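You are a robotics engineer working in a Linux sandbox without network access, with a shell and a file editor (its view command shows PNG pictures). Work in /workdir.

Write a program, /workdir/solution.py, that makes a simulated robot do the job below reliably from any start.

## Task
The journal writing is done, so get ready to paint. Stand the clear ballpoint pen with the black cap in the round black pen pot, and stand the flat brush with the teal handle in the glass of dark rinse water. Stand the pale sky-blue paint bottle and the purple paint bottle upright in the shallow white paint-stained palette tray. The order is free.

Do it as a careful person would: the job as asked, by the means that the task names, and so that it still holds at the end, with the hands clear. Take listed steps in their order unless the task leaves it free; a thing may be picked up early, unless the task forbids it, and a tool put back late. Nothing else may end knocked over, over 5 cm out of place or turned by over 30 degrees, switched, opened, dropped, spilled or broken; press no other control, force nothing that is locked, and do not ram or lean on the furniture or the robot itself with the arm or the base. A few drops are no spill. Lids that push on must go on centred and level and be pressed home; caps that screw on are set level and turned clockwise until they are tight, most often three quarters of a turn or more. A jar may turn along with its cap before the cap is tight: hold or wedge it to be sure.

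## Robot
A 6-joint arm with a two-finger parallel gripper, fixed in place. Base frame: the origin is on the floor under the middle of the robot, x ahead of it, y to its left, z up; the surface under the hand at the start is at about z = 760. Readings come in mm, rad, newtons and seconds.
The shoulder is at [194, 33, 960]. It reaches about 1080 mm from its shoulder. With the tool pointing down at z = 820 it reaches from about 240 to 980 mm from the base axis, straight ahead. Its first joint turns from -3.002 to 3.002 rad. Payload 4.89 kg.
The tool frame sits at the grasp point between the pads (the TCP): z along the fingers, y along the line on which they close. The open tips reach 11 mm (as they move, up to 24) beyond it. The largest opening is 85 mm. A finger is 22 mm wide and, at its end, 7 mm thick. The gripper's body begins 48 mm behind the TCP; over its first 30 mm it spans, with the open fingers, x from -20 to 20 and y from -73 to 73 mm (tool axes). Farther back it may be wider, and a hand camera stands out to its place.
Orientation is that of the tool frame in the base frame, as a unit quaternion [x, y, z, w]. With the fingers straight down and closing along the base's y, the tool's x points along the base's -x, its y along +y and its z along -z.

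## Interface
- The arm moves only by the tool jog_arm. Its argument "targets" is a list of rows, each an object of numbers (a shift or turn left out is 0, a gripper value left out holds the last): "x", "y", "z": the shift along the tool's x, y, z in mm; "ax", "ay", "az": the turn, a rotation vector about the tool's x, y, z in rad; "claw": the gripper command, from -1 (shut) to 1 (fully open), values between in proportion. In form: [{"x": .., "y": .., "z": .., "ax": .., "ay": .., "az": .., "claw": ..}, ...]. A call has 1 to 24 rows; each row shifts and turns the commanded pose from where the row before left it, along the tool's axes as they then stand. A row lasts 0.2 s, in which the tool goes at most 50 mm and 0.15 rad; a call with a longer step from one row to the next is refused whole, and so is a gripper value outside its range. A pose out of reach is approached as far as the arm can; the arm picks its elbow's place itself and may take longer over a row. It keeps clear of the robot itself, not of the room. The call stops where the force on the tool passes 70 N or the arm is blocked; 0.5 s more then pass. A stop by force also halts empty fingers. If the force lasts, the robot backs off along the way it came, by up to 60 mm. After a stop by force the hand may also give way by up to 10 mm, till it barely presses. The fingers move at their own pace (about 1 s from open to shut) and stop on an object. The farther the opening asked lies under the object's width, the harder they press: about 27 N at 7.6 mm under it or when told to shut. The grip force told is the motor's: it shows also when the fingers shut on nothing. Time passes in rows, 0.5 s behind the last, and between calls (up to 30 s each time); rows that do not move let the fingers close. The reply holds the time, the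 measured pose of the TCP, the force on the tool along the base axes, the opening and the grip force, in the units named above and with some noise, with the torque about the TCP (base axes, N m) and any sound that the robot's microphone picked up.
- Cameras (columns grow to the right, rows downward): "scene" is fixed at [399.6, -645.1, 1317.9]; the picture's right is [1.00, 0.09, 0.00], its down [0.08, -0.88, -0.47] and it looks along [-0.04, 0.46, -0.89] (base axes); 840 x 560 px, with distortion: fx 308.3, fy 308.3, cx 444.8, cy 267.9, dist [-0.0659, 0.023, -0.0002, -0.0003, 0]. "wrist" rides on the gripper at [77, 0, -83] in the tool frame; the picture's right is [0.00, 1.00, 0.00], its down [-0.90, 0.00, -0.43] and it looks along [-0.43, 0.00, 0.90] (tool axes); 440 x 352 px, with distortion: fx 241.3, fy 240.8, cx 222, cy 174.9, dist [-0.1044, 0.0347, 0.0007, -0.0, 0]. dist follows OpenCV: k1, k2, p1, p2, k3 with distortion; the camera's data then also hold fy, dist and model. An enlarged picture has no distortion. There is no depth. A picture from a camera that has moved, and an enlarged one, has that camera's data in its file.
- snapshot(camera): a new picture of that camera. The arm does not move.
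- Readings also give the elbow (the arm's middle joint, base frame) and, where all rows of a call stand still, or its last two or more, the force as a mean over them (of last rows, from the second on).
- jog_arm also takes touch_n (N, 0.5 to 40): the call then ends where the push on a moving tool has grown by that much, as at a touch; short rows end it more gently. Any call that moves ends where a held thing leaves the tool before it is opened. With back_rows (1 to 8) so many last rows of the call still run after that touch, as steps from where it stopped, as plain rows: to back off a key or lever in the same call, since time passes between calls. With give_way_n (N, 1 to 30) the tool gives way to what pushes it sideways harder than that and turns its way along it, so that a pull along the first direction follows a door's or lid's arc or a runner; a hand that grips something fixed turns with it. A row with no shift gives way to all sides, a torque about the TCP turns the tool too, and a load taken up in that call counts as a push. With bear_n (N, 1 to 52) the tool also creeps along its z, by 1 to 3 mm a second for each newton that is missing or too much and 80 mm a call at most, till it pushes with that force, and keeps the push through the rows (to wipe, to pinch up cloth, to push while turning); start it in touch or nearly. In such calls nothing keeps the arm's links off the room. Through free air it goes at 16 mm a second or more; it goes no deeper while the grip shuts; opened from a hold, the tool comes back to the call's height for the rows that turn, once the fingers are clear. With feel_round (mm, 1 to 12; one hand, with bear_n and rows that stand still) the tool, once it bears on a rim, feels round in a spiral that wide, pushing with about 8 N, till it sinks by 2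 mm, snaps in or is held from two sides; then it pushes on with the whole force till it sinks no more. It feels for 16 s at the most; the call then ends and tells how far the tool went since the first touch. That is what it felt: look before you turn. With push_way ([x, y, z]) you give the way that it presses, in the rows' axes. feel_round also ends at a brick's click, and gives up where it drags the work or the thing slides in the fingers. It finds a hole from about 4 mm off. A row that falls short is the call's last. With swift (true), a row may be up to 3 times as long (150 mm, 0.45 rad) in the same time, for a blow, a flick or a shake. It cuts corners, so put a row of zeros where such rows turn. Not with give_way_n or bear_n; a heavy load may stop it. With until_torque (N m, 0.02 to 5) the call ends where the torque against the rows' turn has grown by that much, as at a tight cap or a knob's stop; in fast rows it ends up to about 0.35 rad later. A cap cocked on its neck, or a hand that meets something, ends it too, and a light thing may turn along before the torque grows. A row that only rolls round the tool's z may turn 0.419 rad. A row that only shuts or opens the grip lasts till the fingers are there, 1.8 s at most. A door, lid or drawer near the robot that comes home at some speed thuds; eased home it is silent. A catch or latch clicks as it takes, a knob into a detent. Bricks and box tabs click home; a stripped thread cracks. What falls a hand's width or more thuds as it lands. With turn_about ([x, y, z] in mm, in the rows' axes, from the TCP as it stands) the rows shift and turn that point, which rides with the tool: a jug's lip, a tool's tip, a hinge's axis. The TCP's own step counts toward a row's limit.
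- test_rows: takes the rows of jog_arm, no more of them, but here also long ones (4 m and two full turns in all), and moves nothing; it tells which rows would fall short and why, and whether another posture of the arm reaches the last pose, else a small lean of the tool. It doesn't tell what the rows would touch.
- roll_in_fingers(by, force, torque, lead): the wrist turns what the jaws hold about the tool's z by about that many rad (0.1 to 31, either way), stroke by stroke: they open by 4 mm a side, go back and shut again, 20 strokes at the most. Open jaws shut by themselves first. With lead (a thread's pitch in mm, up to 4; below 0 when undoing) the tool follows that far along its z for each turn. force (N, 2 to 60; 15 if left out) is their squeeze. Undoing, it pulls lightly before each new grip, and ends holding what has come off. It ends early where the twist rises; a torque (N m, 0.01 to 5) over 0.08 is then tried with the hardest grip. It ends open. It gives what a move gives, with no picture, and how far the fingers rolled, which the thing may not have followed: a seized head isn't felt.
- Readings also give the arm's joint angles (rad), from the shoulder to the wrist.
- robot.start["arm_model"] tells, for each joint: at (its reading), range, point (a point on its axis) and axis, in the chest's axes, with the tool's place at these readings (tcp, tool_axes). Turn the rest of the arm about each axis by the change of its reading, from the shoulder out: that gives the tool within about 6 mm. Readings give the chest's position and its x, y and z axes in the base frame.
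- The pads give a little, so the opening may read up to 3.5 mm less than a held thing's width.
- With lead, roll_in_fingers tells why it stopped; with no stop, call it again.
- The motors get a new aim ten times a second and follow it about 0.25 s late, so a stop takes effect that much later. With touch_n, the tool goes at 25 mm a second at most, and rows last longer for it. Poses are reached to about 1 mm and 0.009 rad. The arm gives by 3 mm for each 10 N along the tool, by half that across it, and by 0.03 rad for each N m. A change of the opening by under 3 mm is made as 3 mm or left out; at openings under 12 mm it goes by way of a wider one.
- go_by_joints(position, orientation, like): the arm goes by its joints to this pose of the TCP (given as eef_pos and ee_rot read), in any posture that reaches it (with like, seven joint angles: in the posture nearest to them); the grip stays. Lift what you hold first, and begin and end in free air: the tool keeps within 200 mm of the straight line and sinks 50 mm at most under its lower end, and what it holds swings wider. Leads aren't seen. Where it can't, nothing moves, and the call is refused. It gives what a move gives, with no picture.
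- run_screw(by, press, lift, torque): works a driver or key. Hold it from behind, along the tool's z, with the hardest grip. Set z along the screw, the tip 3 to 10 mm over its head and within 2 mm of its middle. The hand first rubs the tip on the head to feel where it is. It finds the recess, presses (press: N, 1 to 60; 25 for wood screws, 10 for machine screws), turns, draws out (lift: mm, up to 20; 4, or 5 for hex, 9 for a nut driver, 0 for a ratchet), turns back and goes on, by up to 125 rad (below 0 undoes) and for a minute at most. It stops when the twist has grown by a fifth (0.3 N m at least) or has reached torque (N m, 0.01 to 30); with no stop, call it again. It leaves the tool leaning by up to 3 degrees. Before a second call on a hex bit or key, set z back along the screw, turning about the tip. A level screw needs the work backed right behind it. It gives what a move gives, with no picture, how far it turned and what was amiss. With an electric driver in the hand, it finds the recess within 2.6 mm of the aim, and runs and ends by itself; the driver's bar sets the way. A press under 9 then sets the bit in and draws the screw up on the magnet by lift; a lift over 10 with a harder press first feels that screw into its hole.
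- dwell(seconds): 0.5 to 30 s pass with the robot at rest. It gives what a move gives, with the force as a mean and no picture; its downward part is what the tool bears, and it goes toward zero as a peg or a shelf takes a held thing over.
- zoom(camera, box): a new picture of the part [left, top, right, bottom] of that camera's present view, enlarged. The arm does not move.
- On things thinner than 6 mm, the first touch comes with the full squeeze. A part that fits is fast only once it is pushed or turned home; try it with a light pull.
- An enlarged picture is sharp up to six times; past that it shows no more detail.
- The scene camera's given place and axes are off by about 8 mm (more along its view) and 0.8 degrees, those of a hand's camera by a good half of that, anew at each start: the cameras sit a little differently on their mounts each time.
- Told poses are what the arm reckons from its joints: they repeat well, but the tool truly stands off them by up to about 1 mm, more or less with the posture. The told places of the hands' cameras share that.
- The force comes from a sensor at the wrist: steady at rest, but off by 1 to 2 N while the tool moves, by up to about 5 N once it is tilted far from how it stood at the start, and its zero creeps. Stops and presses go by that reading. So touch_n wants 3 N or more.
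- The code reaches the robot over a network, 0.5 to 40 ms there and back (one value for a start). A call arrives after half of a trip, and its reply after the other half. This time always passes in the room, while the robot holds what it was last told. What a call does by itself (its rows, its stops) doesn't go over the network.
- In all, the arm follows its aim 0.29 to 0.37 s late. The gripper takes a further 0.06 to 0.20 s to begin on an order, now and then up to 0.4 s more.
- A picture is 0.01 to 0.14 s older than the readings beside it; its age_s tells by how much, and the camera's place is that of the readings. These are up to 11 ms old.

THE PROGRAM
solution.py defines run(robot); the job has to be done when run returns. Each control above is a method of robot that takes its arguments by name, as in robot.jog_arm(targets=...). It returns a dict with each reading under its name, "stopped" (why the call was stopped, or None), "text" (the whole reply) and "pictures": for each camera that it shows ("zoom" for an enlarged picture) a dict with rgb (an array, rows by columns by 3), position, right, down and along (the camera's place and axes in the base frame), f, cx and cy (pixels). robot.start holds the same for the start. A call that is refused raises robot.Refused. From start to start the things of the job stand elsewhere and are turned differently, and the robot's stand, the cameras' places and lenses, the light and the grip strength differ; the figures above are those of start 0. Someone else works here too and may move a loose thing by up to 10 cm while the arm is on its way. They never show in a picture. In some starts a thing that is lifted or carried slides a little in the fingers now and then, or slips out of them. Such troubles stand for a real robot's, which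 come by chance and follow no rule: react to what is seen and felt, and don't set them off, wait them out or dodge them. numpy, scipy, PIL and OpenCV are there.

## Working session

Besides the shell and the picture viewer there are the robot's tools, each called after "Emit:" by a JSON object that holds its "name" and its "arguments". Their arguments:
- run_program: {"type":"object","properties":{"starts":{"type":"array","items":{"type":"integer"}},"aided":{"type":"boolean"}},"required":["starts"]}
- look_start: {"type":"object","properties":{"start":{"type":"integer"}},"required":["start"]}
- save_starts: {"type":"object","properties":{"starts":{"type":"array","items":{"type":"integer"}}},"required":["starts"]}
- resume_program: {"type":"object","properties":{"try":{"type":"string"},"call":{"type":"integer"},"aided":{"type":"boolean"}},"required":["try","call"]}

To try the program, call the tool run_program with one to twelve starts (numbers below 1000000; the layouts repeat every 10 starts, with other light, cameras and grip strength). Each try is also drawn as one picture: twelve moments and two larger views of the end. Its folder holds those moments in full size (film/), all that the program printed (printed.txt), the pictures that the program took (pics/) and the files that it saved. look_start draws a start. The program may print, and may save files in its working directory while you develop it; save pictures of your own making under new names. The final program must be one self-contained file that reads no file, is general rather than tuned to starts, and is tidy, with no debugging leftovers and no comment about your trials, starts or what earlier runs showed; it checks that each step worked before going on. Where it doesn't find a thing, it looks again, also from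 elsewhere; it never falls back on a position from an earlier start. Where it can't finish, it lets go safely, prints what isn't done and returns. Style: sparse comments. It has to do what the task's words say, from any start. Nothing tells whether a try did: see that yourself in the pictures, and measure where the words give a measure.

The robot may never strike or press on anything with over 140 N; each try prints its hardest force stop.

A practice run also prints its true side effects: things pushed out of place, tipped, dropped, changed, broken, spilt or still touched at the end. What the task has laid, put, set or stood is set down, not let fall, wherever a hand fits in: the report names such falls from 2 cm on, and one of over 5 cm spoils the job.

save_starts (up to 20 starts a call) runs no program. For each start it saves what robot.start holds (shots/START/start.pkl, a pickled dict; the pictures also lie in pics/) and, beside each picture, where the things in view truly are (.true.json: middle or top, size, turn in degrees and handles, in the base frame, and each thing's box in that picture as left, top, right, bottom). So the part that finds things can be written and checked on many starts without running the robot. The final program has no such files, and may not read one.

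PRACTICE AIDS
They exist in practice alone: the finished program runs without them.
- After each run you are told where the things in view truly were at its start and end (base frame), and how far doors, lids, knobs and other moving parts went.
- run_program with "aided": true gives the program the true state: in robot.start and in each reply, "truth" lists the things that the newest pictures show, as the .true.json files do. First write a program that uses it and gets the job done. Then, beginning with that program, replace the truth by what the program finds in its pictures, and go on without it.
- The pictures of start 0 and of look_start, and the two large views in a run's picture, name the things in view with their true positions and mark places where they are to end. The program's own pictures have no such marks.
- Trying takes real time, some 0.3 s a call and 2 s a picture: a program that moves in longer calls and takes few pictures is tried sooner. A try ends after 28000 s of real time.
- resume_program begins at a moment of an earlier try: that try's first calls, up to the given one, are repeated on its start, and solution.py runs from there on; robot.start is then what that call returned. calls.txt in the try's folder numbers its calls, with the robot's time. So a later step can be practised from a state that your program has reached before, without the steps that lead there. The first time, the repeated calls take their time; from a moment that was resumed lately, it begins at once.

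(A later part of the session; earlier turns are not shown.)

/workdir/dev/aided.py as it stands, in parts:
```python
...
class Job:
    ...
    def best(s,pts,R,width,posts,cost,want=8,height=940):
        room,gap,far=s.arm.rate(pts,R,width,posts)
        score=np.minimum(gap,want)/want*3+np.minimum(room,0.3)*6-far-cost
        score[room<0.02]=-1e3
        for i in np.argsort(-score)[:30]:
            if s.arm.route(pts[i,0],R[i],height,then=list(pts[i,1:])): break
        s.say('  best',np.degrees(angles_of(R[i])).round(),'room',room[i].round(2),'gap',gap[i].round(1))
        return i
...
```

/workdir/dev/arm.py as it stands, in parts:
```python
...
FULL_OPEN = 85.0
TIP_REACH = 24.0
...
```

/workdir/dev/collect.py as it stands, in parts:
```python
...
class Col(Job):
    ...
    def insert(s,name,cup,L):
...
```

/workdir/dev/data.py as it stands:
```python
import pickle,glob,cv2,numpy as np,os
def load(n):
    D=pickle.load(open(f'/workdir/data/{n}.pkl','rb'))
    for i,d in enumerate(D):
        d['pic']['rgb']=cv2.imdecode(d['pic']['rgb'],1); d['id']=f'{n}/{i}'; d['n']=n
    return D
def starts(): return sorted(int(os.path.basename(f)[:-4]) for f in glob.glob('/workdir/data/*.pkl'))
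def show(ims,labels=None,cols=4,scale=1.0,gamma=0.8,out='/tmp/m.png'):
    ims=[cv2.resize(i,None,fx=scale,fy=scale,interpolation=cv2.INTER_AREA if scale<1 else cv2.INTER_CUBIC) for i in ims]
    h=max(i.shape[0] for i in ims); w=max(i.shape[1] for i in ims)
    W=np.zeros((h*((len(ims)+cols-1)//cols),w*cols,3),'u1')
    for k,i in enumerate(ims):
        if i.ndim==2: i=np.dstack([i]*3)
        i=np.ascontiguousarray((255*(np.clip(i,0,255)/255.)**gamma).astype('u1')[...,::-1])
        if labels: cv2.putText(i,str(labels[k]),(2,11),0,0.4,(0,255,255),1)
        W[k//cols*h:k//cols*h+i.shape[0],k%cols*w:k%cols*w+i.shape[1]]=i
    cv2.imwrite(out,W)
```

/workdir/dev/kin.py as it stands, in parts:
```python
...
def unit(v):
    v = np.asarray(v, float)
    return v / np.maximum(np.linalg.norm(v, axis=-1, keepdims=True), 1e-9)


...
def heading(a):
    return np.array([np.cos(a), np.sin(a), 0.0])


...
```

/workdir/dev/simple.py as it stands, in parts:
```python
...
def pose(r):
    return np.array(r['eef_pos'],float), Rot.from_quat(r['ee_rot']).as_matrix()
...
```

View /tmp/m.png

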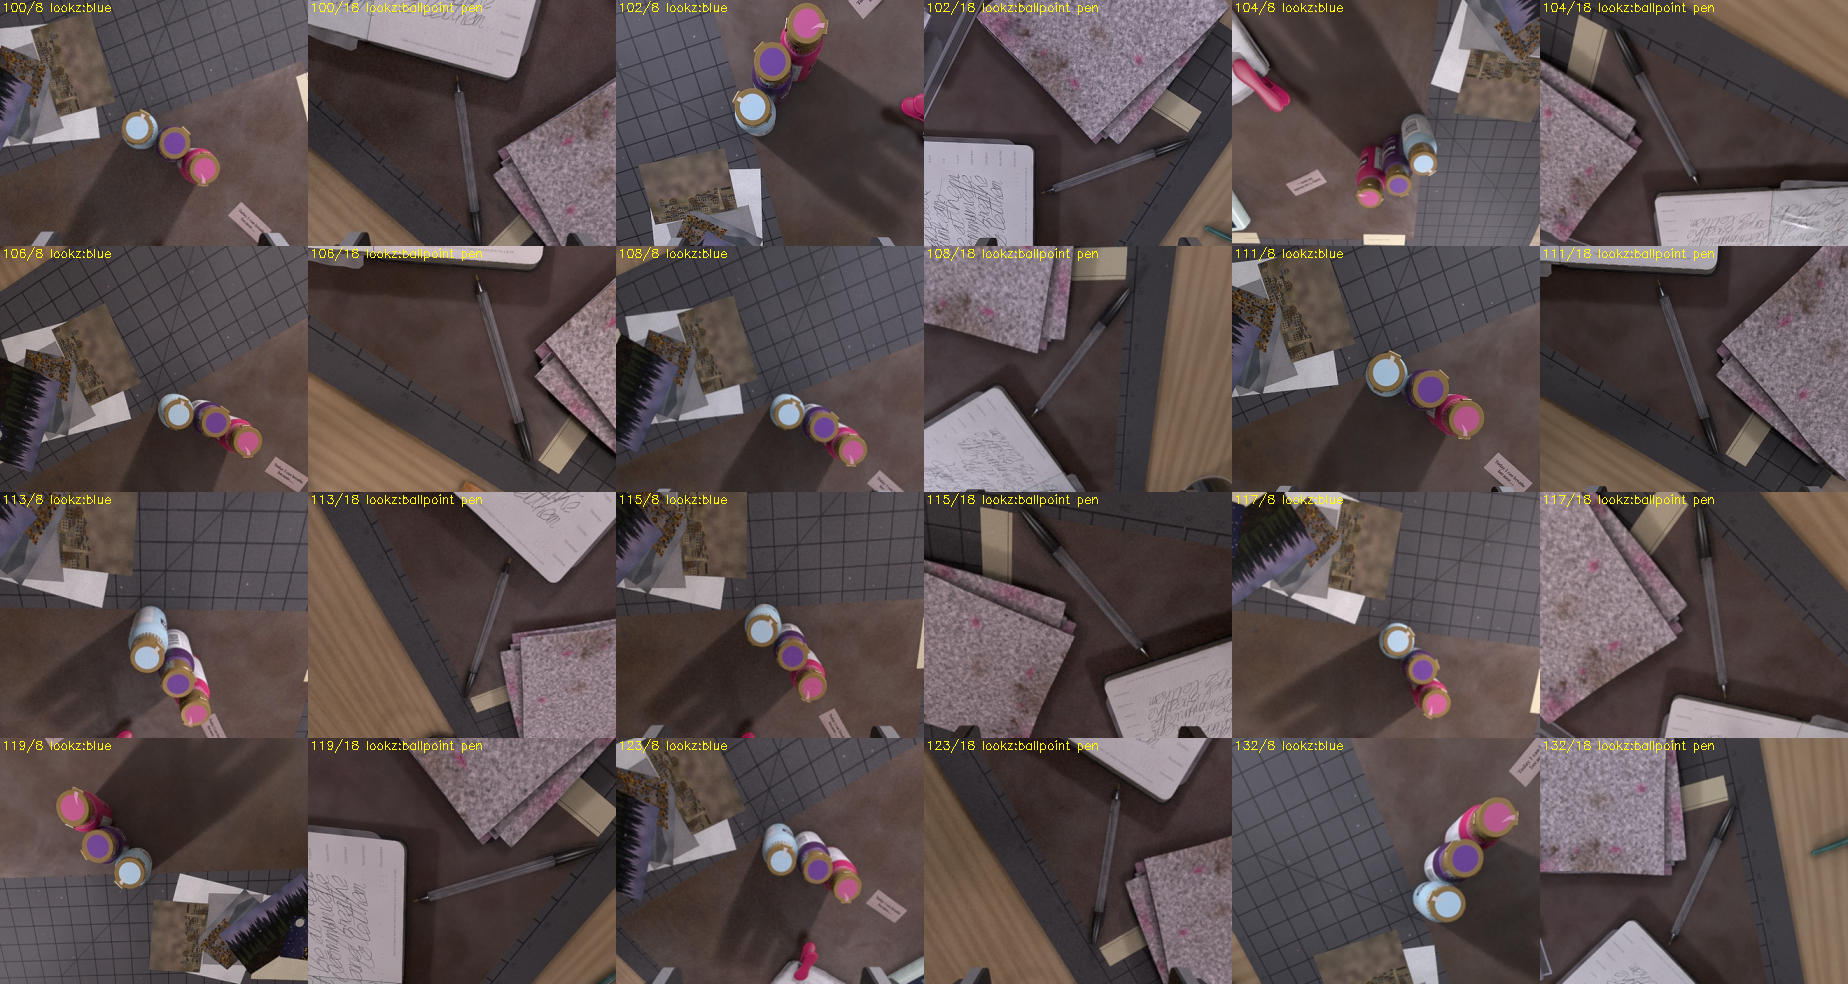

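```bash
cd /workdir/dev; cat > view.py <<'E'
from arm import *
import cv2


class View:
    """A picture of the hand camera. Colours are kept as log brightness, redness and yellowness."""

    def __init__(self, picture, pose, width, load=()):
        self.told = np.array([picture[k] for k in ('right', 'down', 'along')]), np.array(picture['position'])
        self.focal = np.array([picture['f'], picture.get('fy', picture['f'])])
        self.middle = np.array([picture['cx'], picture['cy']])
        self.dist = np.array(picture.get('dist', np.zeros(5)), float)
        self.rgb = picture['rgb']
        r, g, b = np.log(cv2.GaussianBlur(self.rgb.astype(np.float32), (0, 0), 0.6) + 8).transpose(2, 0, 1)
        self.colours = np.dstack([(r + g + b) / 3, r - g, g - b])
        self.pose, self.hidden = pose, np.array([*hand_outline(width), *load])
        self.remount(np.zeros(6))

    def remount(self, mount):
        """Applies a correction (shift, turn) to the told place of the camera."""
        axes, position = self.told
        self.axes = Rot.from_rotvec(mount[3:]).as_matrix() @ axes
        self.position = position + mount[:3] @ axes
        h, w = self.rgb.shape[:2]
        rays = self.rays(np.stack(np.meshgrid(np.arange(0, w, 4) + 1.5, np.arange(0, h, 4) + 1.5), -1))
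        balls = self.pose[0] + self.hidden[:, :3] @ self.pose[1].T - self.position
        reach = np.sqrt(np.maximum(np.sum(balls ** 2, 1) - self.hidden[:, 3] ** 2, 0))
        free = (rays @ balls.T < reach).all(-1)
        self.free = cv2.resize(free.astype(np.float32), (w, h))

    def rays(self, pixels):
        flat = ((pixels - self.middle) / self.focal).reshape(-1, 1, 2)
        flat = cv2.undistortPoints(flat, np.eye(3), self.dist).reshape(pixels.shape)
        return unit(flat @ self.axes[:2] + self.axes[2])

    def project(self, points):
        x, y, z = np.moveaxis((points - self.position) @ self.axes.T, -1, 0)
        z = np.maximum(z, 0.7 * np.hypot(x, y) + 1e-6)
        x, y = x / z, y / z
        k1, k2, p1, p2, k3 = self.dist
        rr = x * x + y * y
        grow = 1 + rr * (k1 + rr * (k2 + rr * k3))
        bent = x * grow + 2 * p1 * x * y + p2 * (rr + 2 * x * x), y * grow + p1 * (rr + 2 * y * y) + 2 * p2 * x * y
        return np.stack(bent, -1) * self.focal + self.middle

    def sample(self, points):
        """Colours at points in the room, and whether each one is in sight."""
        shape = points.shape[:-1]
        pixels = self.project(points).astype(np.float32).reshape(-1, 2)
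        pixels = np.pad(pixels, ((0, -len(pixels) % 1024), (0, 0))).reshape(-1, 1024, 2)
        colours = cv2.remap(self.colours, pixels, None, cv2.INTER_LINEAR, borderMode=cv2.BORDER_REPLICATE)
        seen = cv2.remap(self.free, pixels, None, cv2.INTER_LINEAR) > 0.9
        n = int(np.prod(shape))
        return colours.reshape(-1, 3)[:n].reshape(*shape, 3), seen.ravel()[:n].reshape(shape)


def hand_outline(width):
    """Balls (x, y, z, radius in tool axes) that cover what the hand hides from its camera."""
    h = width / 2
    end = TIP_REACH - 13 * (width / FULL_OPEN) ** 2.5
    pads = [(x, s * (h + 4), end - back, 6) for s in (-1, 1) for x in (-7, 0, 7) for back in range(3, 40, 5)]
    links = [(x, s * y, z, r) for s in (-1, 1) for x, y, z, r in (
        (5, h + 9, end - 42, 13), (5, h + 15, end - 52, 16), (5, 0.6 * h + 30, -50, 20), (5, 0.5 * h + 12, -55, 16))]
    return pads + links + [(3, y, -72, 27) for y in (-18, 0, 18)]
E
cat > vd.py <<'E'
from view import *
from data import *
def mk(d,mount=None):
    v=View(d['pic'],d['pose'],d['width'])
    if mount is not None: v.remount(mount)
    return v
E
cat > /tmp/c.py <<'E'
import sys; sys.path.insert(0,'/workdir/dev')
from vd import *
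ims=[];L=[]
for n in (100,104,117):
  for d in load(n):
    if d['tag'] in ('look:blue','pre:purple','at:purple','held:purple','pre:ballpoint pen','at:ballpoint pen','held:ballpoint pen','at:flat brush'):
        v=mk(d); im=v.rgb.copy()
        c,_=cv2.findContours((v.free<.9).astype('u1'),cv2.RETR_LIST,cv2.CHAIN_APPROX_NONE); cv2.drawContours(im,c,-1,(0,255,0),1)
        ims.append(im); L.append(d['id']+d['tag']+str(d['width']))
show(ims,L,6,0.72,0.6)
E
python3 /tmp/c.py
```

```text
(no output)
```

View /tmp/m.png

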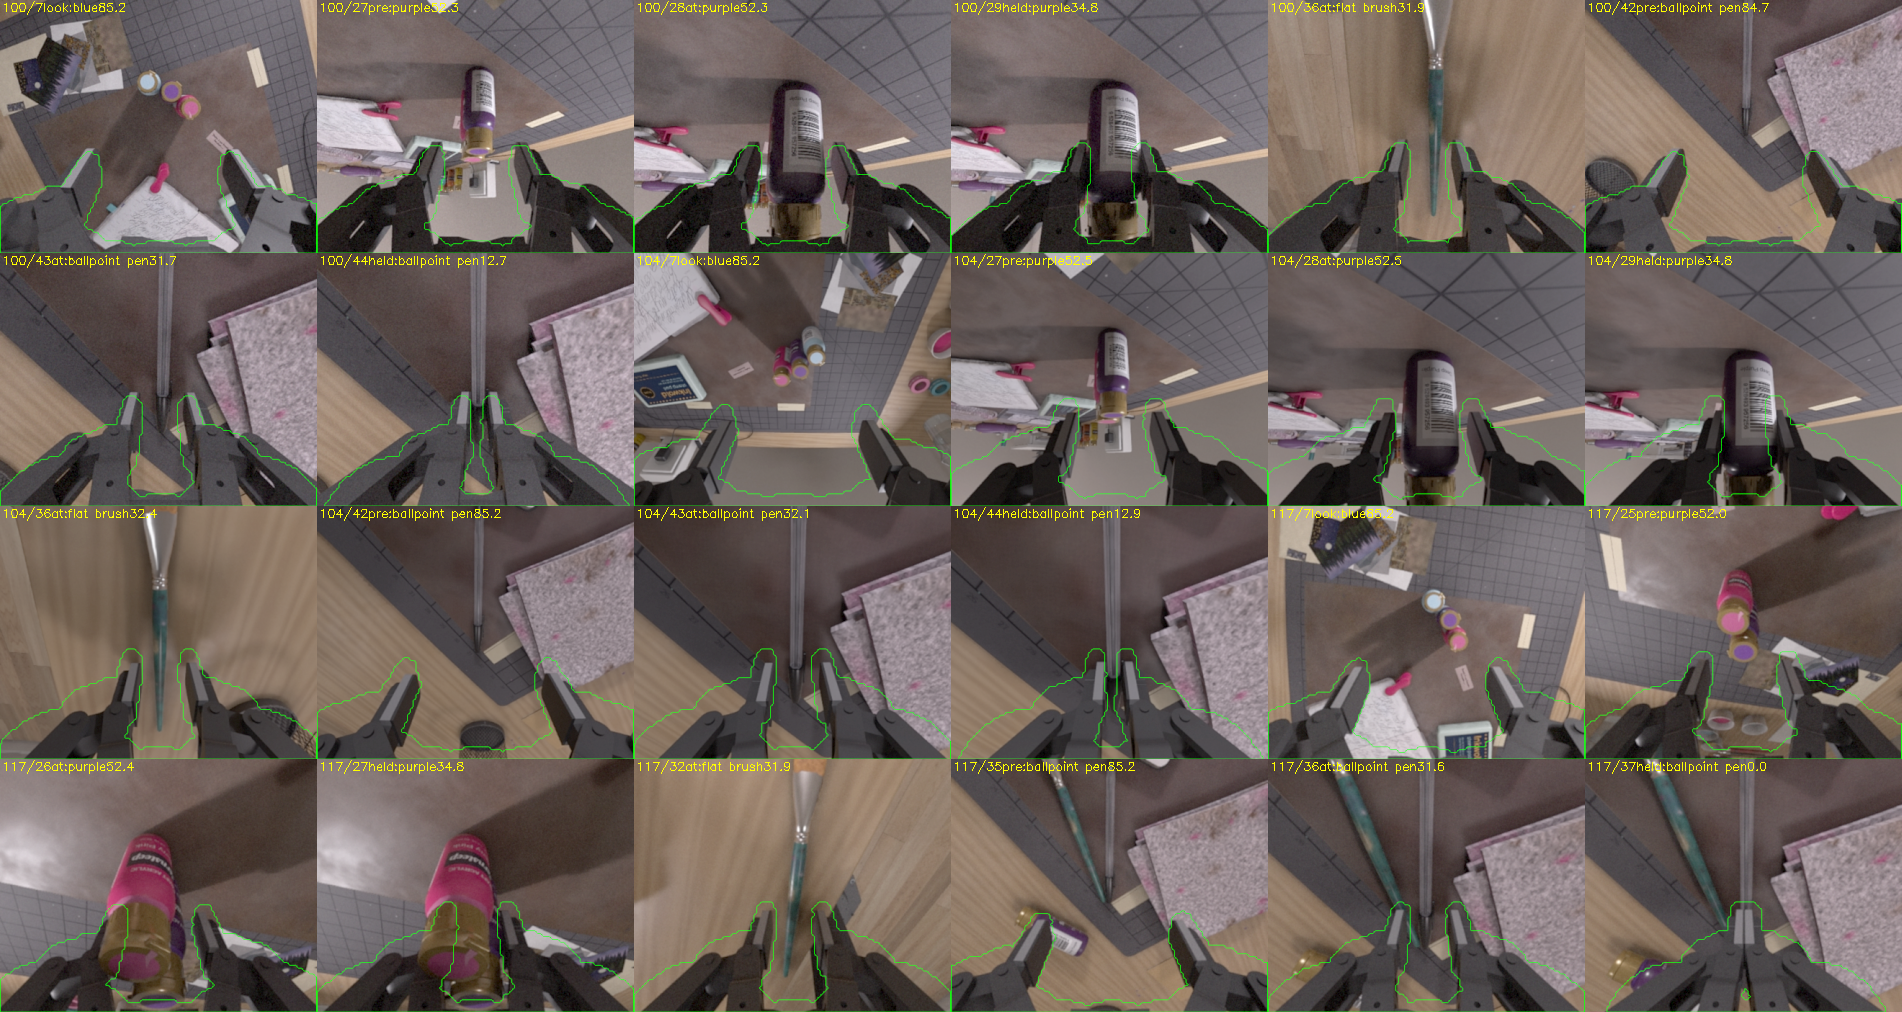

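```bash
cd /workdir/dev; cat > calib.py <<'E'
from view import *
from scipy.optimize import least_squares
import itertools


def ray_pass(origin_a, a, origin_b, b):
    """For pairs of rays: the angle by which they miss each other, and the point where they come nearest."""
    gap, normal = origin_b - origin_a, np.cross(a, b)
    size = np.maximum(np.sum(normal ** 2, -1), 1e-6)
    s, t = (np.sum(np.cross(gap, v) * normal, -1) / size for v in (b, a))
    return np.sum(gap * unit(normal), -1) / np.hypot(s, t), origin_a + s[:, None] * a


def calibrate(views):
    """The correction to the camera's mount under which features seen in two pictures agree best."""
    sift, marks = cv2.SIFT_create(contrastThreshold=0.02), []
    for view in views:
        grey = cv2.normalize(view.colours[..., 0], None, 0, 255, cv2.NORM_MINMAX, cv2.CV_8U)
        keys, looks = sift.detectAndCompute(grey, cv2.erode((view.free > 0.9).astype(np.uint8), np.ones((15, 15))))
        if len(keys) > 10:
            marks.append((view, view.rays(np.array([k.pt for k in keys])), looks))
    pairs = []
    for (a, rays_a, looks_a), (b, rays_b, looks_b) in itertools.combinations(marks, 2):
        matches = cv2.BFMatcher().knnMatch(looks_a, looks_b, k=2)
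        found = [(m.queryIdx, m.trainIdx) for m, n in matches if m.distance < 0.8 * n.distance]
        i, j = np.array(found, int).reshape(-1, 2).T
        miss, point = ray_pass(a.position, rays_a[i], b.position, rays_b[j])
        good = (np.abs(miss) < 0.04) & (np.abs(point[:, 2] - DESK - 30) < 90) & (np.sum(rays_a[i] * rays_b[j], 1) < 0.99)
        if good.sum() >= 5:
            pairs.append([(a.told, rays_a[i[good]] @ a.axes.T), (b.told, rays_b[j[good]] @ b.axes.T)])
    spread = np.array([3, 3, 3, 0.006, 0.006, 0.006])

    def errors(scaled):
        shift, turn = scaled[:3] * spread[:3], Rot.from_rotvec(scaled[3:] * spread[3:]).as_matrix()
        misses = [ray_pass(*[v for (axes, at), rays in pair for v in (at + shift @ axes, rays @ turn @ axes)])[0] for pair in pairs]
        return np.concatenate([scaled * 0.5] + [m / 0.003 * min(1, (30 / len(m)) ** 0.5) for m in misses])
    print([len(p[0][1]) for p in pairs], end=' ')
    return least_squares(errors, np.zeros(6), loss='soft_l1').x * spread
E
cat > /tmp/c.py <<'E'
import sys,time; sys.path.insert(0,'/workdir/dev')
from vd import *
from calib import *
import calib, io, contextlib
M={}
for n in starts():
  D=[d for d in load(n) if d['zoom'] is None]
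  for name,S in (('survey',[d for d in D if d['tag']=='survey0']),('+looks',[d for d in D if d['tag']=='survey0' or d['tag'].startswith('look:')]),('all',[d for d in D if d['tag'][:4] in('surv','look','pre:')])):
    t=time.time()
    V=[mk(d) for d in S]
    f=io.StringIO()
    with contextlib.redirect_stdout(f): m=calibrate(V)
    c=eval(f.getvalue())
    print(n,name,len(V),len(c),sum(c),m[:3].round(1),np.degrees(m[3:]).round(2),round(time.time()-t,1))
    M[n,name]=m
pickle.dump(M,open('/workdir/dev/mounts.pkl','wb'))
E
python3 /tmp/c.py
```

```text
100 survey 7 7 123 [-2.5  4.3 -0.6] [-0.06 -0.13  0.35] 0.6
100 +looks 13 27 648 [-1.2  5.9  0.3] [-0.05 -0.08  0.36] 1.4
100 all 32 163 3486 [-1.3  5.9  0.6] [-0.09 -0.1   0.37] 5.4
102 survey 7 7 135 [-6.1 -1.1 -6.3] [ 0.41  0.06 -0.3 ] 0.5
102 +looks 13 22 490 [ -2.2   1.2 -10. ] [ 0.07  0.2  -0.12] 1.1
102 all 32 108 2167 [ -2.6   2.  -10.4] [-0.01  0.11 -0.13] 4.2
104 survey 7 8 201 [-2.8 -4.6  1. ] [ 0.26  0.24 -0.49] 0.5
104 +looks 13 21 590 [-2.7 -7.5  2.4] [ 0.32  0.08 -0.42] 1.0
104 all 32 130 2851 [-1.6 -6.6  0.6] [ 0.19  0.17 -0.41] 3.0
106 survey 7 7 169 [-1.2  0.3  3.3] [-0.02 -0.03 -0.33] 0.5
106 +looks 13 27 740 [-0.9 -0.2  6.3] [ 0.26  0.07 -0.35] 1.2
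106 all 32 161 3674 [-0.4 -0.3  6.1] [ 0.29  0.14 -0.36] 5.5
108 survey 7 7 181 [-1.  -0.6 -2.4] [-0.37  0.32  0.11] 0.5
108 +looks 13 25 640 [ 0.3  1.6 -3.3] [-0.47  0.38  0.19] 1.3
108 all 32 152 2931 [ 0.9  2.6 -4.4] [-0.52  0.48  0.26] 5.1
111 survey 7 8 182 [-3.   1.3 -1.8] [0.33 0.3  0.05] 0.5
111 +looks 13 31 899 [-2.4  1.6 -3.4] [0.23 0.33 0.09] 1.3
111 all 34 182 5530 [-1.8  0.8 -2.9] [0.33 0.4  0.08] 5.8
113 survey 7 7 185 [ 0.1 -2.9 -1. ] [0.06 0.09 0.35] 0.6
113 +looks 13 28 610 [ 1.2 -1.1 -4. ] [-0.22 -0.08  0.48] 1.3
113 all 34 207 5433 [ 1.  -1.6 -3.4] [-0.22 -0.12  0.48] 7.1
115 survey 7 8 117 [-3.1  3.3 -0.7] [-0.08 -0.56  0.05] 0.6
115 +looks 13 25 577 [-0.1  5.2  0.8] [-0.07 -0.28  0.13] 1.6
115 all 34 179 4986 [-0.1  4.7  0.4] [ 0.03 -0.3   0.15] 9.0
117 survey 7 6 128 [ 0.2 -3.6 -2.1] [ 0.2  -0.07 -0.08] 0.5
117 +looks 13 24 531 [ 0.8 -2.1 -5.7] [-0.07 -0.09  0.01] 1.2
117 all 34 192 5716 [ 0.4 -3.  -5.4] [ 0.03 -0.12 -0.03] 6.0
119 survey 7 7 146 [-2.9 -0.4  2.8] [-0.82 -0.18  0.58] 0.7
119 +looks 13 29 606 [-2.1 -1.3  6.2] [-0.47 -0.28  0.68] 1.8
119 all 34 221 6389 [-1.7 -0.2  5.7] [-0.59 -0.24  0.7 ] 9.7
123 survey 7 6 123 [ 0.5  4.4 -2.1] [ 0.57  0.17 -0.19] 0.8
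123 +looks 13 25 630 [  1.8   4.5 -10.3] [ 0.14  0.1  -0.1 ] 2.0
123 all 32 131 2566 [  1.4   6.6 -10.8] [-0.08  0.09 -0.1 ] 8.5
132 survey 7 7 125 [-1.9 -2.2  2. ] [0.33 0.16 0.2 ] 0.7
132 +looks 13 20 445 [-0.1 -0.7 -3. ] [-0.    0.24  0.28] 2.0
132 all 34 187 4615 [ 0.1 -0.8 -2.6] [0.   0.25 0.28] 9.3
```

```bash
cd /workdir/dev; cat > vd.py <<'E'
from view import *
from data import *
M=pickle.load(open('/workdir/dev/mounts.pkl','rb'))
def load_of(d):
    h=d['held']
    if h in ('blue','purple'):
        p,R=d['pose']; c=d['T'][h]['c']
        return [(*(R.T@(c+[0,0,z]-p)),23) for z in range(-40,50,10)]
    if h: return [(x,0,19.5,9) for x in range(-80,130,6)]
    return []
def mk(d,mount='all'):
    v=View(d['pic'],d['pose'],d['width'],load_of(d))
    if mount: v.remount(M[d['n'],mount])
    return v
def raw(n): return [d for d in load(n) if d['zoom'] is None]
E
cat > /tmp/c.py <<'E'
import sys,time; sys.path.insert(0,'/workdir/dev')
from vd import *
import matplotlib
E
python3 /tmp/c.py; cat > /tmp/c.py <<'E'
import sys,time; sys.path.insert(0,'/workdir/dev')
from vd import *
from collections import defaultdict
S=defaultdict(list)
ang=np.linspace(0,2*np.pi,16,endpoint=False); ring=np.stack([np.cos(ang),np.sin(ang),0*ang],1)
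ims=[];L=[]
for n in starts():
  for d in raw(n):
    if not(d['tag']=='survey0' or d['tag'].startswith('look:')): continue
    v=mk(d); T=d['T']
    def add(k,P):
        c,s=v.sample(np.array(P,float))
        if s.all(): S[k].append(np.median(c,0))
    for b in ('blue','purple','pink'):
        if b in T:
            c=T[b]['c']*[1,1,0]+[0,0,862]
            add(b+' disc',c+4*ring); add('ring',c+12*ring)
            to=unit((v.position-c)*[1,1,0]); sl=np.linalg.norm((v.position-c)[:2])/(v.position-c)[2]
            if sl>0.4 and abs(to@unit((T['blue']['c']-T['purple']['c'])*[1,1,0]))<0.6:
                add('capside',[c+13.5*to-[0,0,z] for z in (6,10,14)]); add(b+' shoulder',[c+17*to-[0,0,z] for z in (27,28,29)])
    if 'flat brush' in T:
        t=T['flat brush']; u=heading(t['yaw']); w=np.cross(UP,u)
        add('teal',[t['c']+s*u for s in range(-60,30,5)]); add('ferrule',[t['c']+s*u for s in range(45,78,5)]); add('bristle',[t['c']+s*u for s in range(86,97,2)])
        add('wood',[t['c']+s*u+k*w for s in range(-60,30,5) for k in(-15,15)])
    if 'pen cap' in T:
        t=T['ballpoint pen']; u=unit((t['c']-T['pen cap']['c'])*[1,1,0]); w=np.cross(UP,u)
        add('barrel',[t['c']+s*u for s in range(-35,50,5)]); add('cap',[t['c']+s*u for s in range(-80,-50,3)]); add('leather',[t['c']+s*u+k*w for s in range(-35,50,5) for k in(-12,12)])
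    if 'rinse glass' in T: add('water',T['rinse glass']['c']*[1,1,0]+[0,0,810]+15*ring)
    if 'pen pot' in T: add('pot',T['pen pot']['c']*[1,1,0]+[0,0,767]+15*ring); add('pot rim',T['pen pot']['c']*[1,1,0]+[0,0,858]+39*ring)
    if 'palette tray' in T:
        t=T['palette tray']; u=heading(t['yaw']); w=np.cross(UP,u); add('tray',[t['c']+s*u+k*w for s in range(-90,91,10) for k in(-48,48)])
    if d['tag']=='look:blue':
        g=np.arange(-50,50,.5); X,Y=np.meshgrid(g,g); P=np.stack([X,Y,0*X],-1)+T['purple']['c']*[1,1,0]+[0,0,862]
        px=v.project(P).astype('f4'); im=cv2.remap(v.rgb,px,None,cv2.INTER_CUBIC)
        for b in ('blue','purple','pink'):
            if b in T: cv2.circle(im,tuple(((T[b]['c']-T['purple']['c'])[:2]*2+100).round().astype(int).tolist()),1,(0,255,0),-1)
        ims.append(im); L.append(d['id'])
for k,a in S.items():
    a=np.array(a); print(f'{k:16s}{len(a):4d}',*[np.percentile(a[:,j],[0,10,50,90,100]).round(2) for j in range(3)])
show(ims,L,6,1.4)
print({k:v for k,v in T.items()})
E
python3 /tmp/c.py
```

```text
teal              46 [3.78 3.92 4.05 4.22 4.35] [-0.35 -0.29 -0.18 -0.11 -0.06] [-0.04 -0.02  0.03  0.07  0.11]
ferrule           50 [4.1  4.2  4.49 4.91 5.13] [0.03 0.06 0.1  0.14 0.16] [-0.04 -0.01  0.03  0.07  0.09]
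bristle           58 [4.07 4.13 4.26 4.45 4.71] [0.32 0.39 0.44 0.47 0.5 ] [0.16 0.32 0.46 0.54 0.6 ]
barrel            45 [3.83 3.99 4.14 4.29 4.55] [0.03 0.05 0.1  0.12 0.13] [-0.13 -0.1  -0.07 -0.04 -0.03]
cap               51 [3.08 3.19 3.5  3.89 4.15] [0.02 0.04 0.07 0.11 0.12] [-0.09 -0.08 -0.04 -0.01  0.  ]
leather           44 [3.61 3.71 3.87 3.99 4.63] [0.04 0.15 0.22 0.25 0.26] [-0.09 -0.04 -0.    0.03  0.04]
water             40 [2.26 2.32 2.4  2.53 3.62] [-0.01  0.03  0.07  0.13  0.17] [-0.04 -0.02  0.04  0.09  0.11]
pot               42 [3.29 3.38 3.72 3.95 4.08] [0.03 0.05 0.09 0.11 0.12] [-0.09 -0.06 -0.03 -0.    0.01]
pot rim           24 [3.46 3.68 3.84 4.09 4.14] [0.09 0.13 0.17 0.22 0.24] [-0.03  0.    0.06  0.15  0.17]
tray              30 [4.27 4.3  4.48 4.57 4.71] [0.03 0.04 0.07 0.09 0.09] [-0.14 -0.12 -0.09 -0.06 -0.06]
capside           27 [3.42 3.52 3.68 3.86 4.09] [0.24 0.25 0.31 0.34 0.35] [0.39 0.49 0.54 0.62 0.67]
blue shoulder     13 [4.35 4.38 4.46 4.58 4.58] [-0.17 -0.16 -0.14 -0.1  -0.07] [-0.15 -0.12 -0.09 -0.07 -0.06]
purple shoulder   12 [3.19 3.21 3.37 3.53 3.56] [0.39 0.42 0.51 0.55 0.58] [-0.69 -0.67 -0.6  -0.5  -0.47]
blue disc         26 [4.92 4.97 5.12 5.29 5.37] [-0.19 -0.18 -0.12 -0.09 -0.05] [-0.19 -0.15 -0.12 -0.1  -0.07]
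ring              62 [4.17 4.26 4.4  4.92 5.3 ] [0.02 0.1  0.22 0.29 0.37] [0.04 0.06 0.26 0.39 0.45]
purple disc       25 [4.16 4.25 4.47 5.12 5.19] [0.06 0.11 0.4  0.55 0.6 ] [-0.93 -0.9  -0.7  -0.25 -0.14]
pink disc         15 [4.51 4.56 4.67 4.9  5.14] [0.44 0.48 0.87 0.91 0.93] [-0.58 -0.54 -0.5  -0.26 -0.22]
wood              43 [4.02 4.22 4.33 4.46 4.5 ] [0.18 0.2  0.24 0.26 0.27] [0.12 0.18 0.22 0.26 0.27]
pink shoulder      3 [3.67 3.68 3.7  3.91 3.96] [1.32 1.32 1.33 1.39 1.4 ] [-0.67 -0.67 -0.65 -0.62 -0.62]
{'blue': {'c': array([923., 253., 807.]), 'yaw': np.float64(1.4311699866353502), 'tilt': 0}, 'purple': {'c': array([948., 230., 807.]), 'yaw': np.float64(-0.4886921905584123), 'tilt': 0}, 'ballpoint pen': {'c': array([ 724., -261.,  768.]), 'yaw': np.float64(-2.2689280275926285), 'tilt': 89}, 'pen pot': {'c': array([ 455., -536.,  809.]), 'yaw': np.float64(1.2740903539558606), 'tilt': 0}, 'flat brush': {'c': array([ 494., -277.,  765.]), 'yaw': np.float64(-3.01941960595019), 'tilt': 0}, 'rinse glass': {'c': array([ 417., -156.,  800.]), 'yaw': np.float64(1.6406094968746698), 'tilt': 0}, 'palette tray': {'c': array([449., 186., 764.]), 'yaw': np.float64(-1.8500490071139892), 'tilt': None}, 'pen cap': {'c': array([ 681., -315.,  769.]), 'yaw': np.float64(-2.2689280275926285), 'tilt': 89}, 'pink': {'c': array([966., 200., 807.]), 'yaw': np.float64(-0.2617993877991494), 'tilt': 0, 'lid': array([966., 199., 859.])}}Traceback (most recent call last):
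  File "/tmp/c.py", line 3, in <module>
    import matplotlib
ModuleNotFoundError: No module named 'matplotlib'
```

View /tmp/m.png

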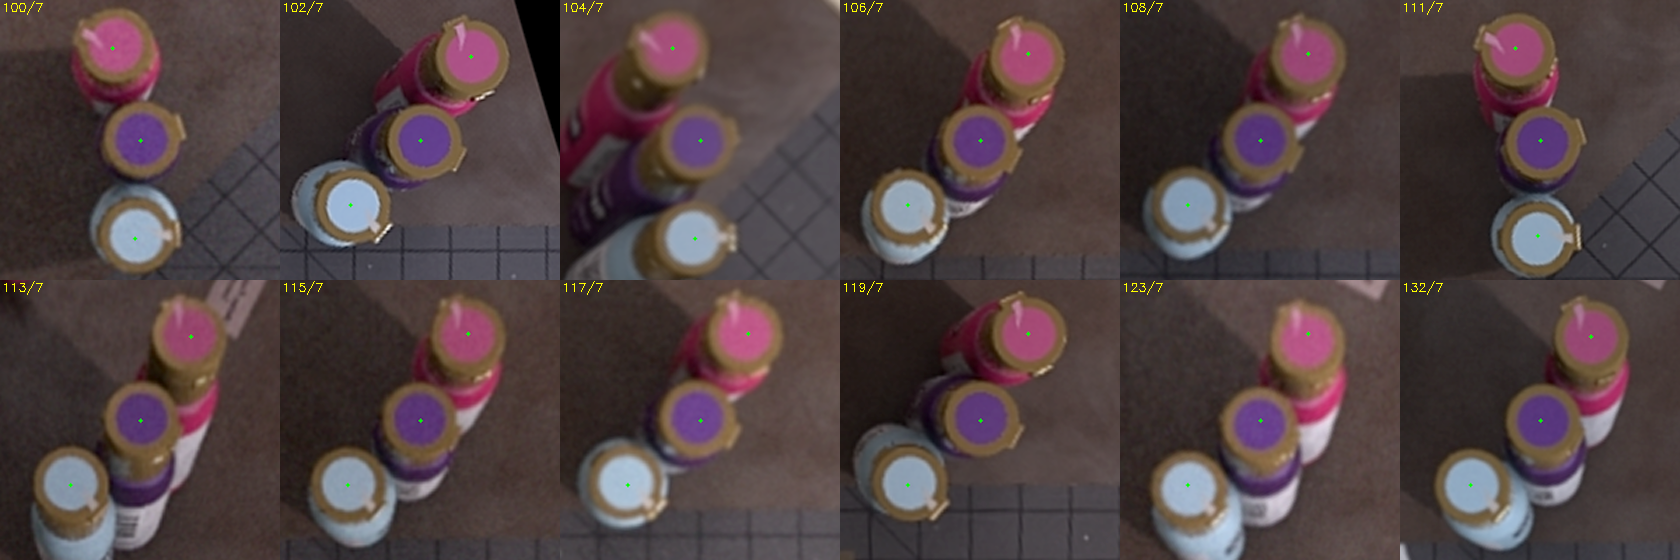

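```bash
cd /workdir/dev; cat > /tmp/c.py <<'E'
import sys,time; sys.path.insert(0,'/workdir/dev')
from vd import *
ang=np.linspace(0,2*np.pi,16,endpoint=False); ring=np.stack([np.cos(ang),np.sin(ang),0*ang],1)
def fing(rgb):
    m=np.r_[rgb[310:350,5:90].reshape(-1,3),rgb[310:350,350:435].reshape(-1,3)].mean(0); r,g,b=np.log(m); return np.array([(r+g+b)/3,r-g,g-b])
for n in starts():
  F=[];o={}
  for d in raw(n):
    if not(d['tag']=='survey0' or d['tag'].startswith('look:')): continue
    F.append(fing(d['pic']['rgb'])); v=mk(d); T=d['T']
    med=lambda P:np.median(v.sample(np.array(P,float))[0],0).round(2)
    if d['tag']=='look:blue': o['blue']=med(T['blue']['c']*[1,1,0]+[0,0,862]+4*ring)
    if d['tag']=='look:flat brush':
        t=T['flat brush']; u=heading(t['yaw']); w=np.cross(UP,u); o['teal']=med([t['c']+s*u for s in range(-60,30,5)]); o['wood']=med([t['c']+s*u+k*w for s in range(-60,30,5) for k in(-15,15)])
    if d['tag']=='look:palette tray':
        t=T['palette tray']; u=heading(t['yaw']); w=np.cross(UP,u); o['tray']=med([t['c']+s*u+k*w for s in range(-90,91,10) for k in(-48,48)])
  print(n,np.median(F,0).round(2),np.std(F,0).round(2),*[f'{k} {v}' for k,v in o.items()])
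for n in range(20):
    s=pickle.load(open(f'/workdir/shots/{n}/start.pkl','rb')); p=s['pictures']['wrist']; print(n,fing(p['rgb']).round(2),p['f'],p['dist'][:2],end=' | ' if n%2==0 else '\n')
ims=[];L=[]
for n in (106,108,113,132):
    for d in raw(n)[3:7]: ims.append(d['pic']['rgb']); L.append(d['id'])
show(ims,L,4,1.05)
E
python3 /tmp/c.py
```

```text
100 [2.68 0.16 0.04] [0.34 0.05 0.05] blue [ 5.13 -0.14 -0.14] tray [ 4.56  0.07 -0.09] teal [ 4.13 -0.26  0.03] wood [4.5  0.24 0.23]
102 [ 3.02  0.11 -0.04] [0.2  0.02 0.02] blue [ 5.18 -0.18 -0.19] tray [ 4.44  0.03 -0.14] teal [ 4.1  -0.25 -0.04] wood [4.35 0.21 0.18]
104 [2.8  0.17 0.07] [0.21 0.04 0.04] blue [ 5.1  -0.14 -0.13] tray [ 4.36  0.06 -0.08] teal [ 3.97 -0.29  0.03] wood [4.28 0.25 0.23]
106 [2.63 0.22 0.09] [0.46 0.06 0.06] blue [ 5.06 -0.12 -0.11] tray [ 4.5   0.09 -0.06] teal [ 4.06 -0.29  0.05] wood [4.21 0.27 0.25]
108 [ 2.45  0.13 -0.02] [0.32 0.04 0.03] blue [ 4.97 -0.18 -0.16] tray [ 4.45  0.04 -0.11] teal [ 4.15 -0.17 -0.04] wood [4.27 0.22 0.21]
111 [ 2.61  0.11 -0.  ] [0.38 0.04 0.04] blue [ 5.04 -0.18 -0.15] tray [ 4.27  0.04 -0.09] teal [ 3.99 -0.27  0.02] wood [4.32 0.21 0.23]
113 [2.38 0.21 0.03] [0.37 0.06 0.05] blue [ 4.94 -0.13 -0.13] tray [ 4.41  0.09 -0.08] teal [ 4.04 -0.25  0.03] wood [4.39 0.26 0.23]
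115 [2.55 0.22 0.06] [0.32 0.05 0.04] blue [ 5.   -0.13 -0.12] tray [ 4.4   0.09 -0.07] teal [ 3.93 -0.29  0.06] wood [4.33 0.27 0.27]
117 [2.58 0.19 0.04] [0.36 0.04 0.04] blue [ 5.23 -0.15 -0.11] tray [ 4.41  0.08 -0.06] teal [ 4.22 -0.17  0.01] wood [4.41 0.24 0.25]
119 [2.57 0.2  0.06] [0.24 0.04 0.03] blue [ 5.01 -0.14 -0.13] tray [ 4.47  0.08 -0.08] teal [ 3.94 -0.19  0.04] wood [4.29 0.26 0.23]
123 [3.42 0.17 0.09] [0.16 0.04 0.06] blue [ 5.19 -0.14 -0.14] tray [ 4.59  0.08 -0.09] teal [ 4.15 -0.28  0.02] wood [4.49 0.25 0.23]
132 [ 3.02  0.07 -0.03] [0.29 0.03 0.03] blue [ 5.08 -0.19 -0.16] tray [ 4.31  0.04 -0.1 ] teal [ 3.99 -0.35  0.01] wood [4.32 0.2  0.21]
0 [2.48 0.22 0.12] 241.3 [-0.1044  0.0347] | 1 [1.97 0.29 0.19] 241.3 [-0.1044  0.0347]
2 [ 2.82  0.07 -0.02] 241.3 [-0.1044  0.0347] | 3 [2.75 0.16 0.09] 241.3 [-0.1044  0.0347]
4 [2.   0.2  0.05] 241.3 [-0.1044  0.0347] | 5 [2.76 0.15 0.01] 241.3 [-0.1044  0.0347]
6 [2.55 0.2  0.05] 241.3 [-0.1044  0.0347] | 7 [2.64 0.15 0.04] 241.3 [-0.1044  0.0347]
8 [2.41 0.11 0.02] 241.3 [-0.1044  0.0347] | 9 [2.31 0.19 0.1 ] 241.3 [-0.1044  0.0347]
10 [2.14 0.22 0.08] 241.3 [-0.1044  0.0347] | 11 [2.8  0.16 0.08] 241.3 [-0.1044  0.0347]
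12 [2.63 0.24 0.14] 241.3 [-0.1044  0.0347] | 13 [ 2.61  0.13 -0.01] 241.3 [-0.1044  0.0347]
14 [2.71 0.18 0.05] 241.3 [-0.1044  0.0347] | 15 [2.18 0.32 0.16] 241.3 [-0.1044  0.0347]
16 [2.38 0.18 0.05] 241.3 [-0.1044  0.0347] | 17 [2.38 0.22 0.09] 241.3 [-0.1044  0.0347]
18 [2.36 0.19 0.12] 241.3 [-0.1044  0.0347] | 19 [2.82 0.23 0.08] 241.3 [-0.1044  0.0347]
```

View /tmp/m.png

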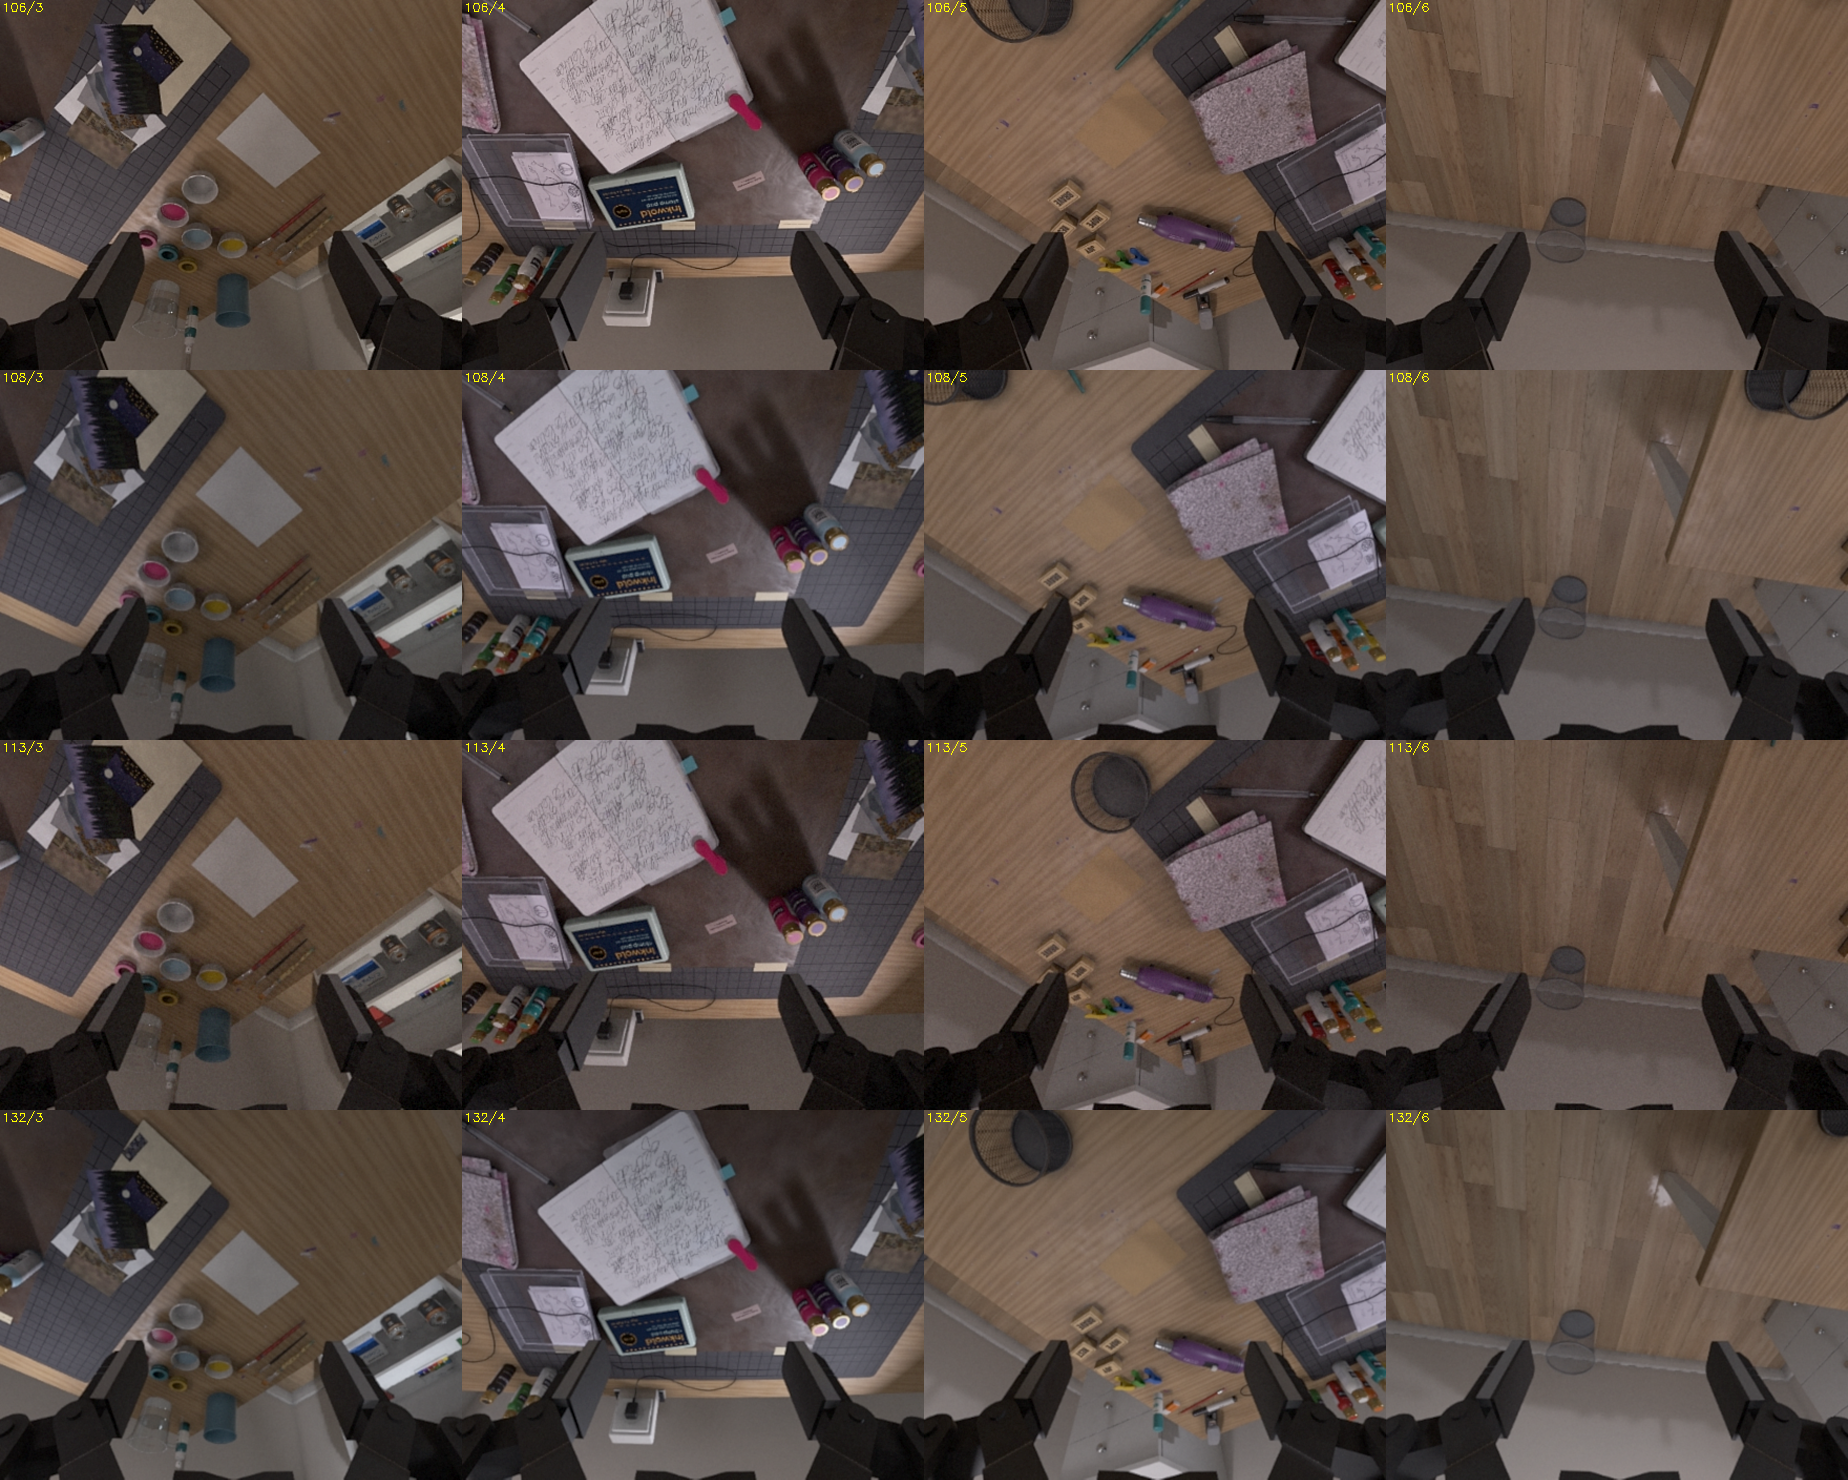

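```bash
cd /workdir/dev; cat > /tmp/c.py <<'E'
import sys,time; sys.path.insert(0,'/workdir/dev')
from vd import *
ims=[];L=[]
for n in starts():
  for d in load(n):
    for b in ('blue','purple'):
      if d['tag']=='look1z:'+b and d['T'][b]['tilt']>60 and len(ims)<30:
        v=mk(d); t=d['T'][b]; u=heading(t['yaw']); w=np.cross(UP,u)
        X,Y=np.meshgrid(np.arange(-70,70,.5),np.arange(-70,70,.5)); P=t['c']+X[...,None]*[1,0,0]+Y[...,None]*[0,1,0]
        im=cv2.remap(v.rgb,v.project(P).astype('f4'),None,cv2.INTER_CUBIC); cv2.circle(im,(140,140),1,(0,255,0),-1)
        ims.append(im); L.append(f"{d['id']} z{t['c'][2]:.0f} y{np.degrees(t['yaw']):.0f} t{t['tilt']} {t.get('lid',np.zeros(3))-t['c'] if 'lid' in t else ''}")
show(ims,L,6,1.1)
E
python3 /tmp/c.py
```

```text
(no output)
```

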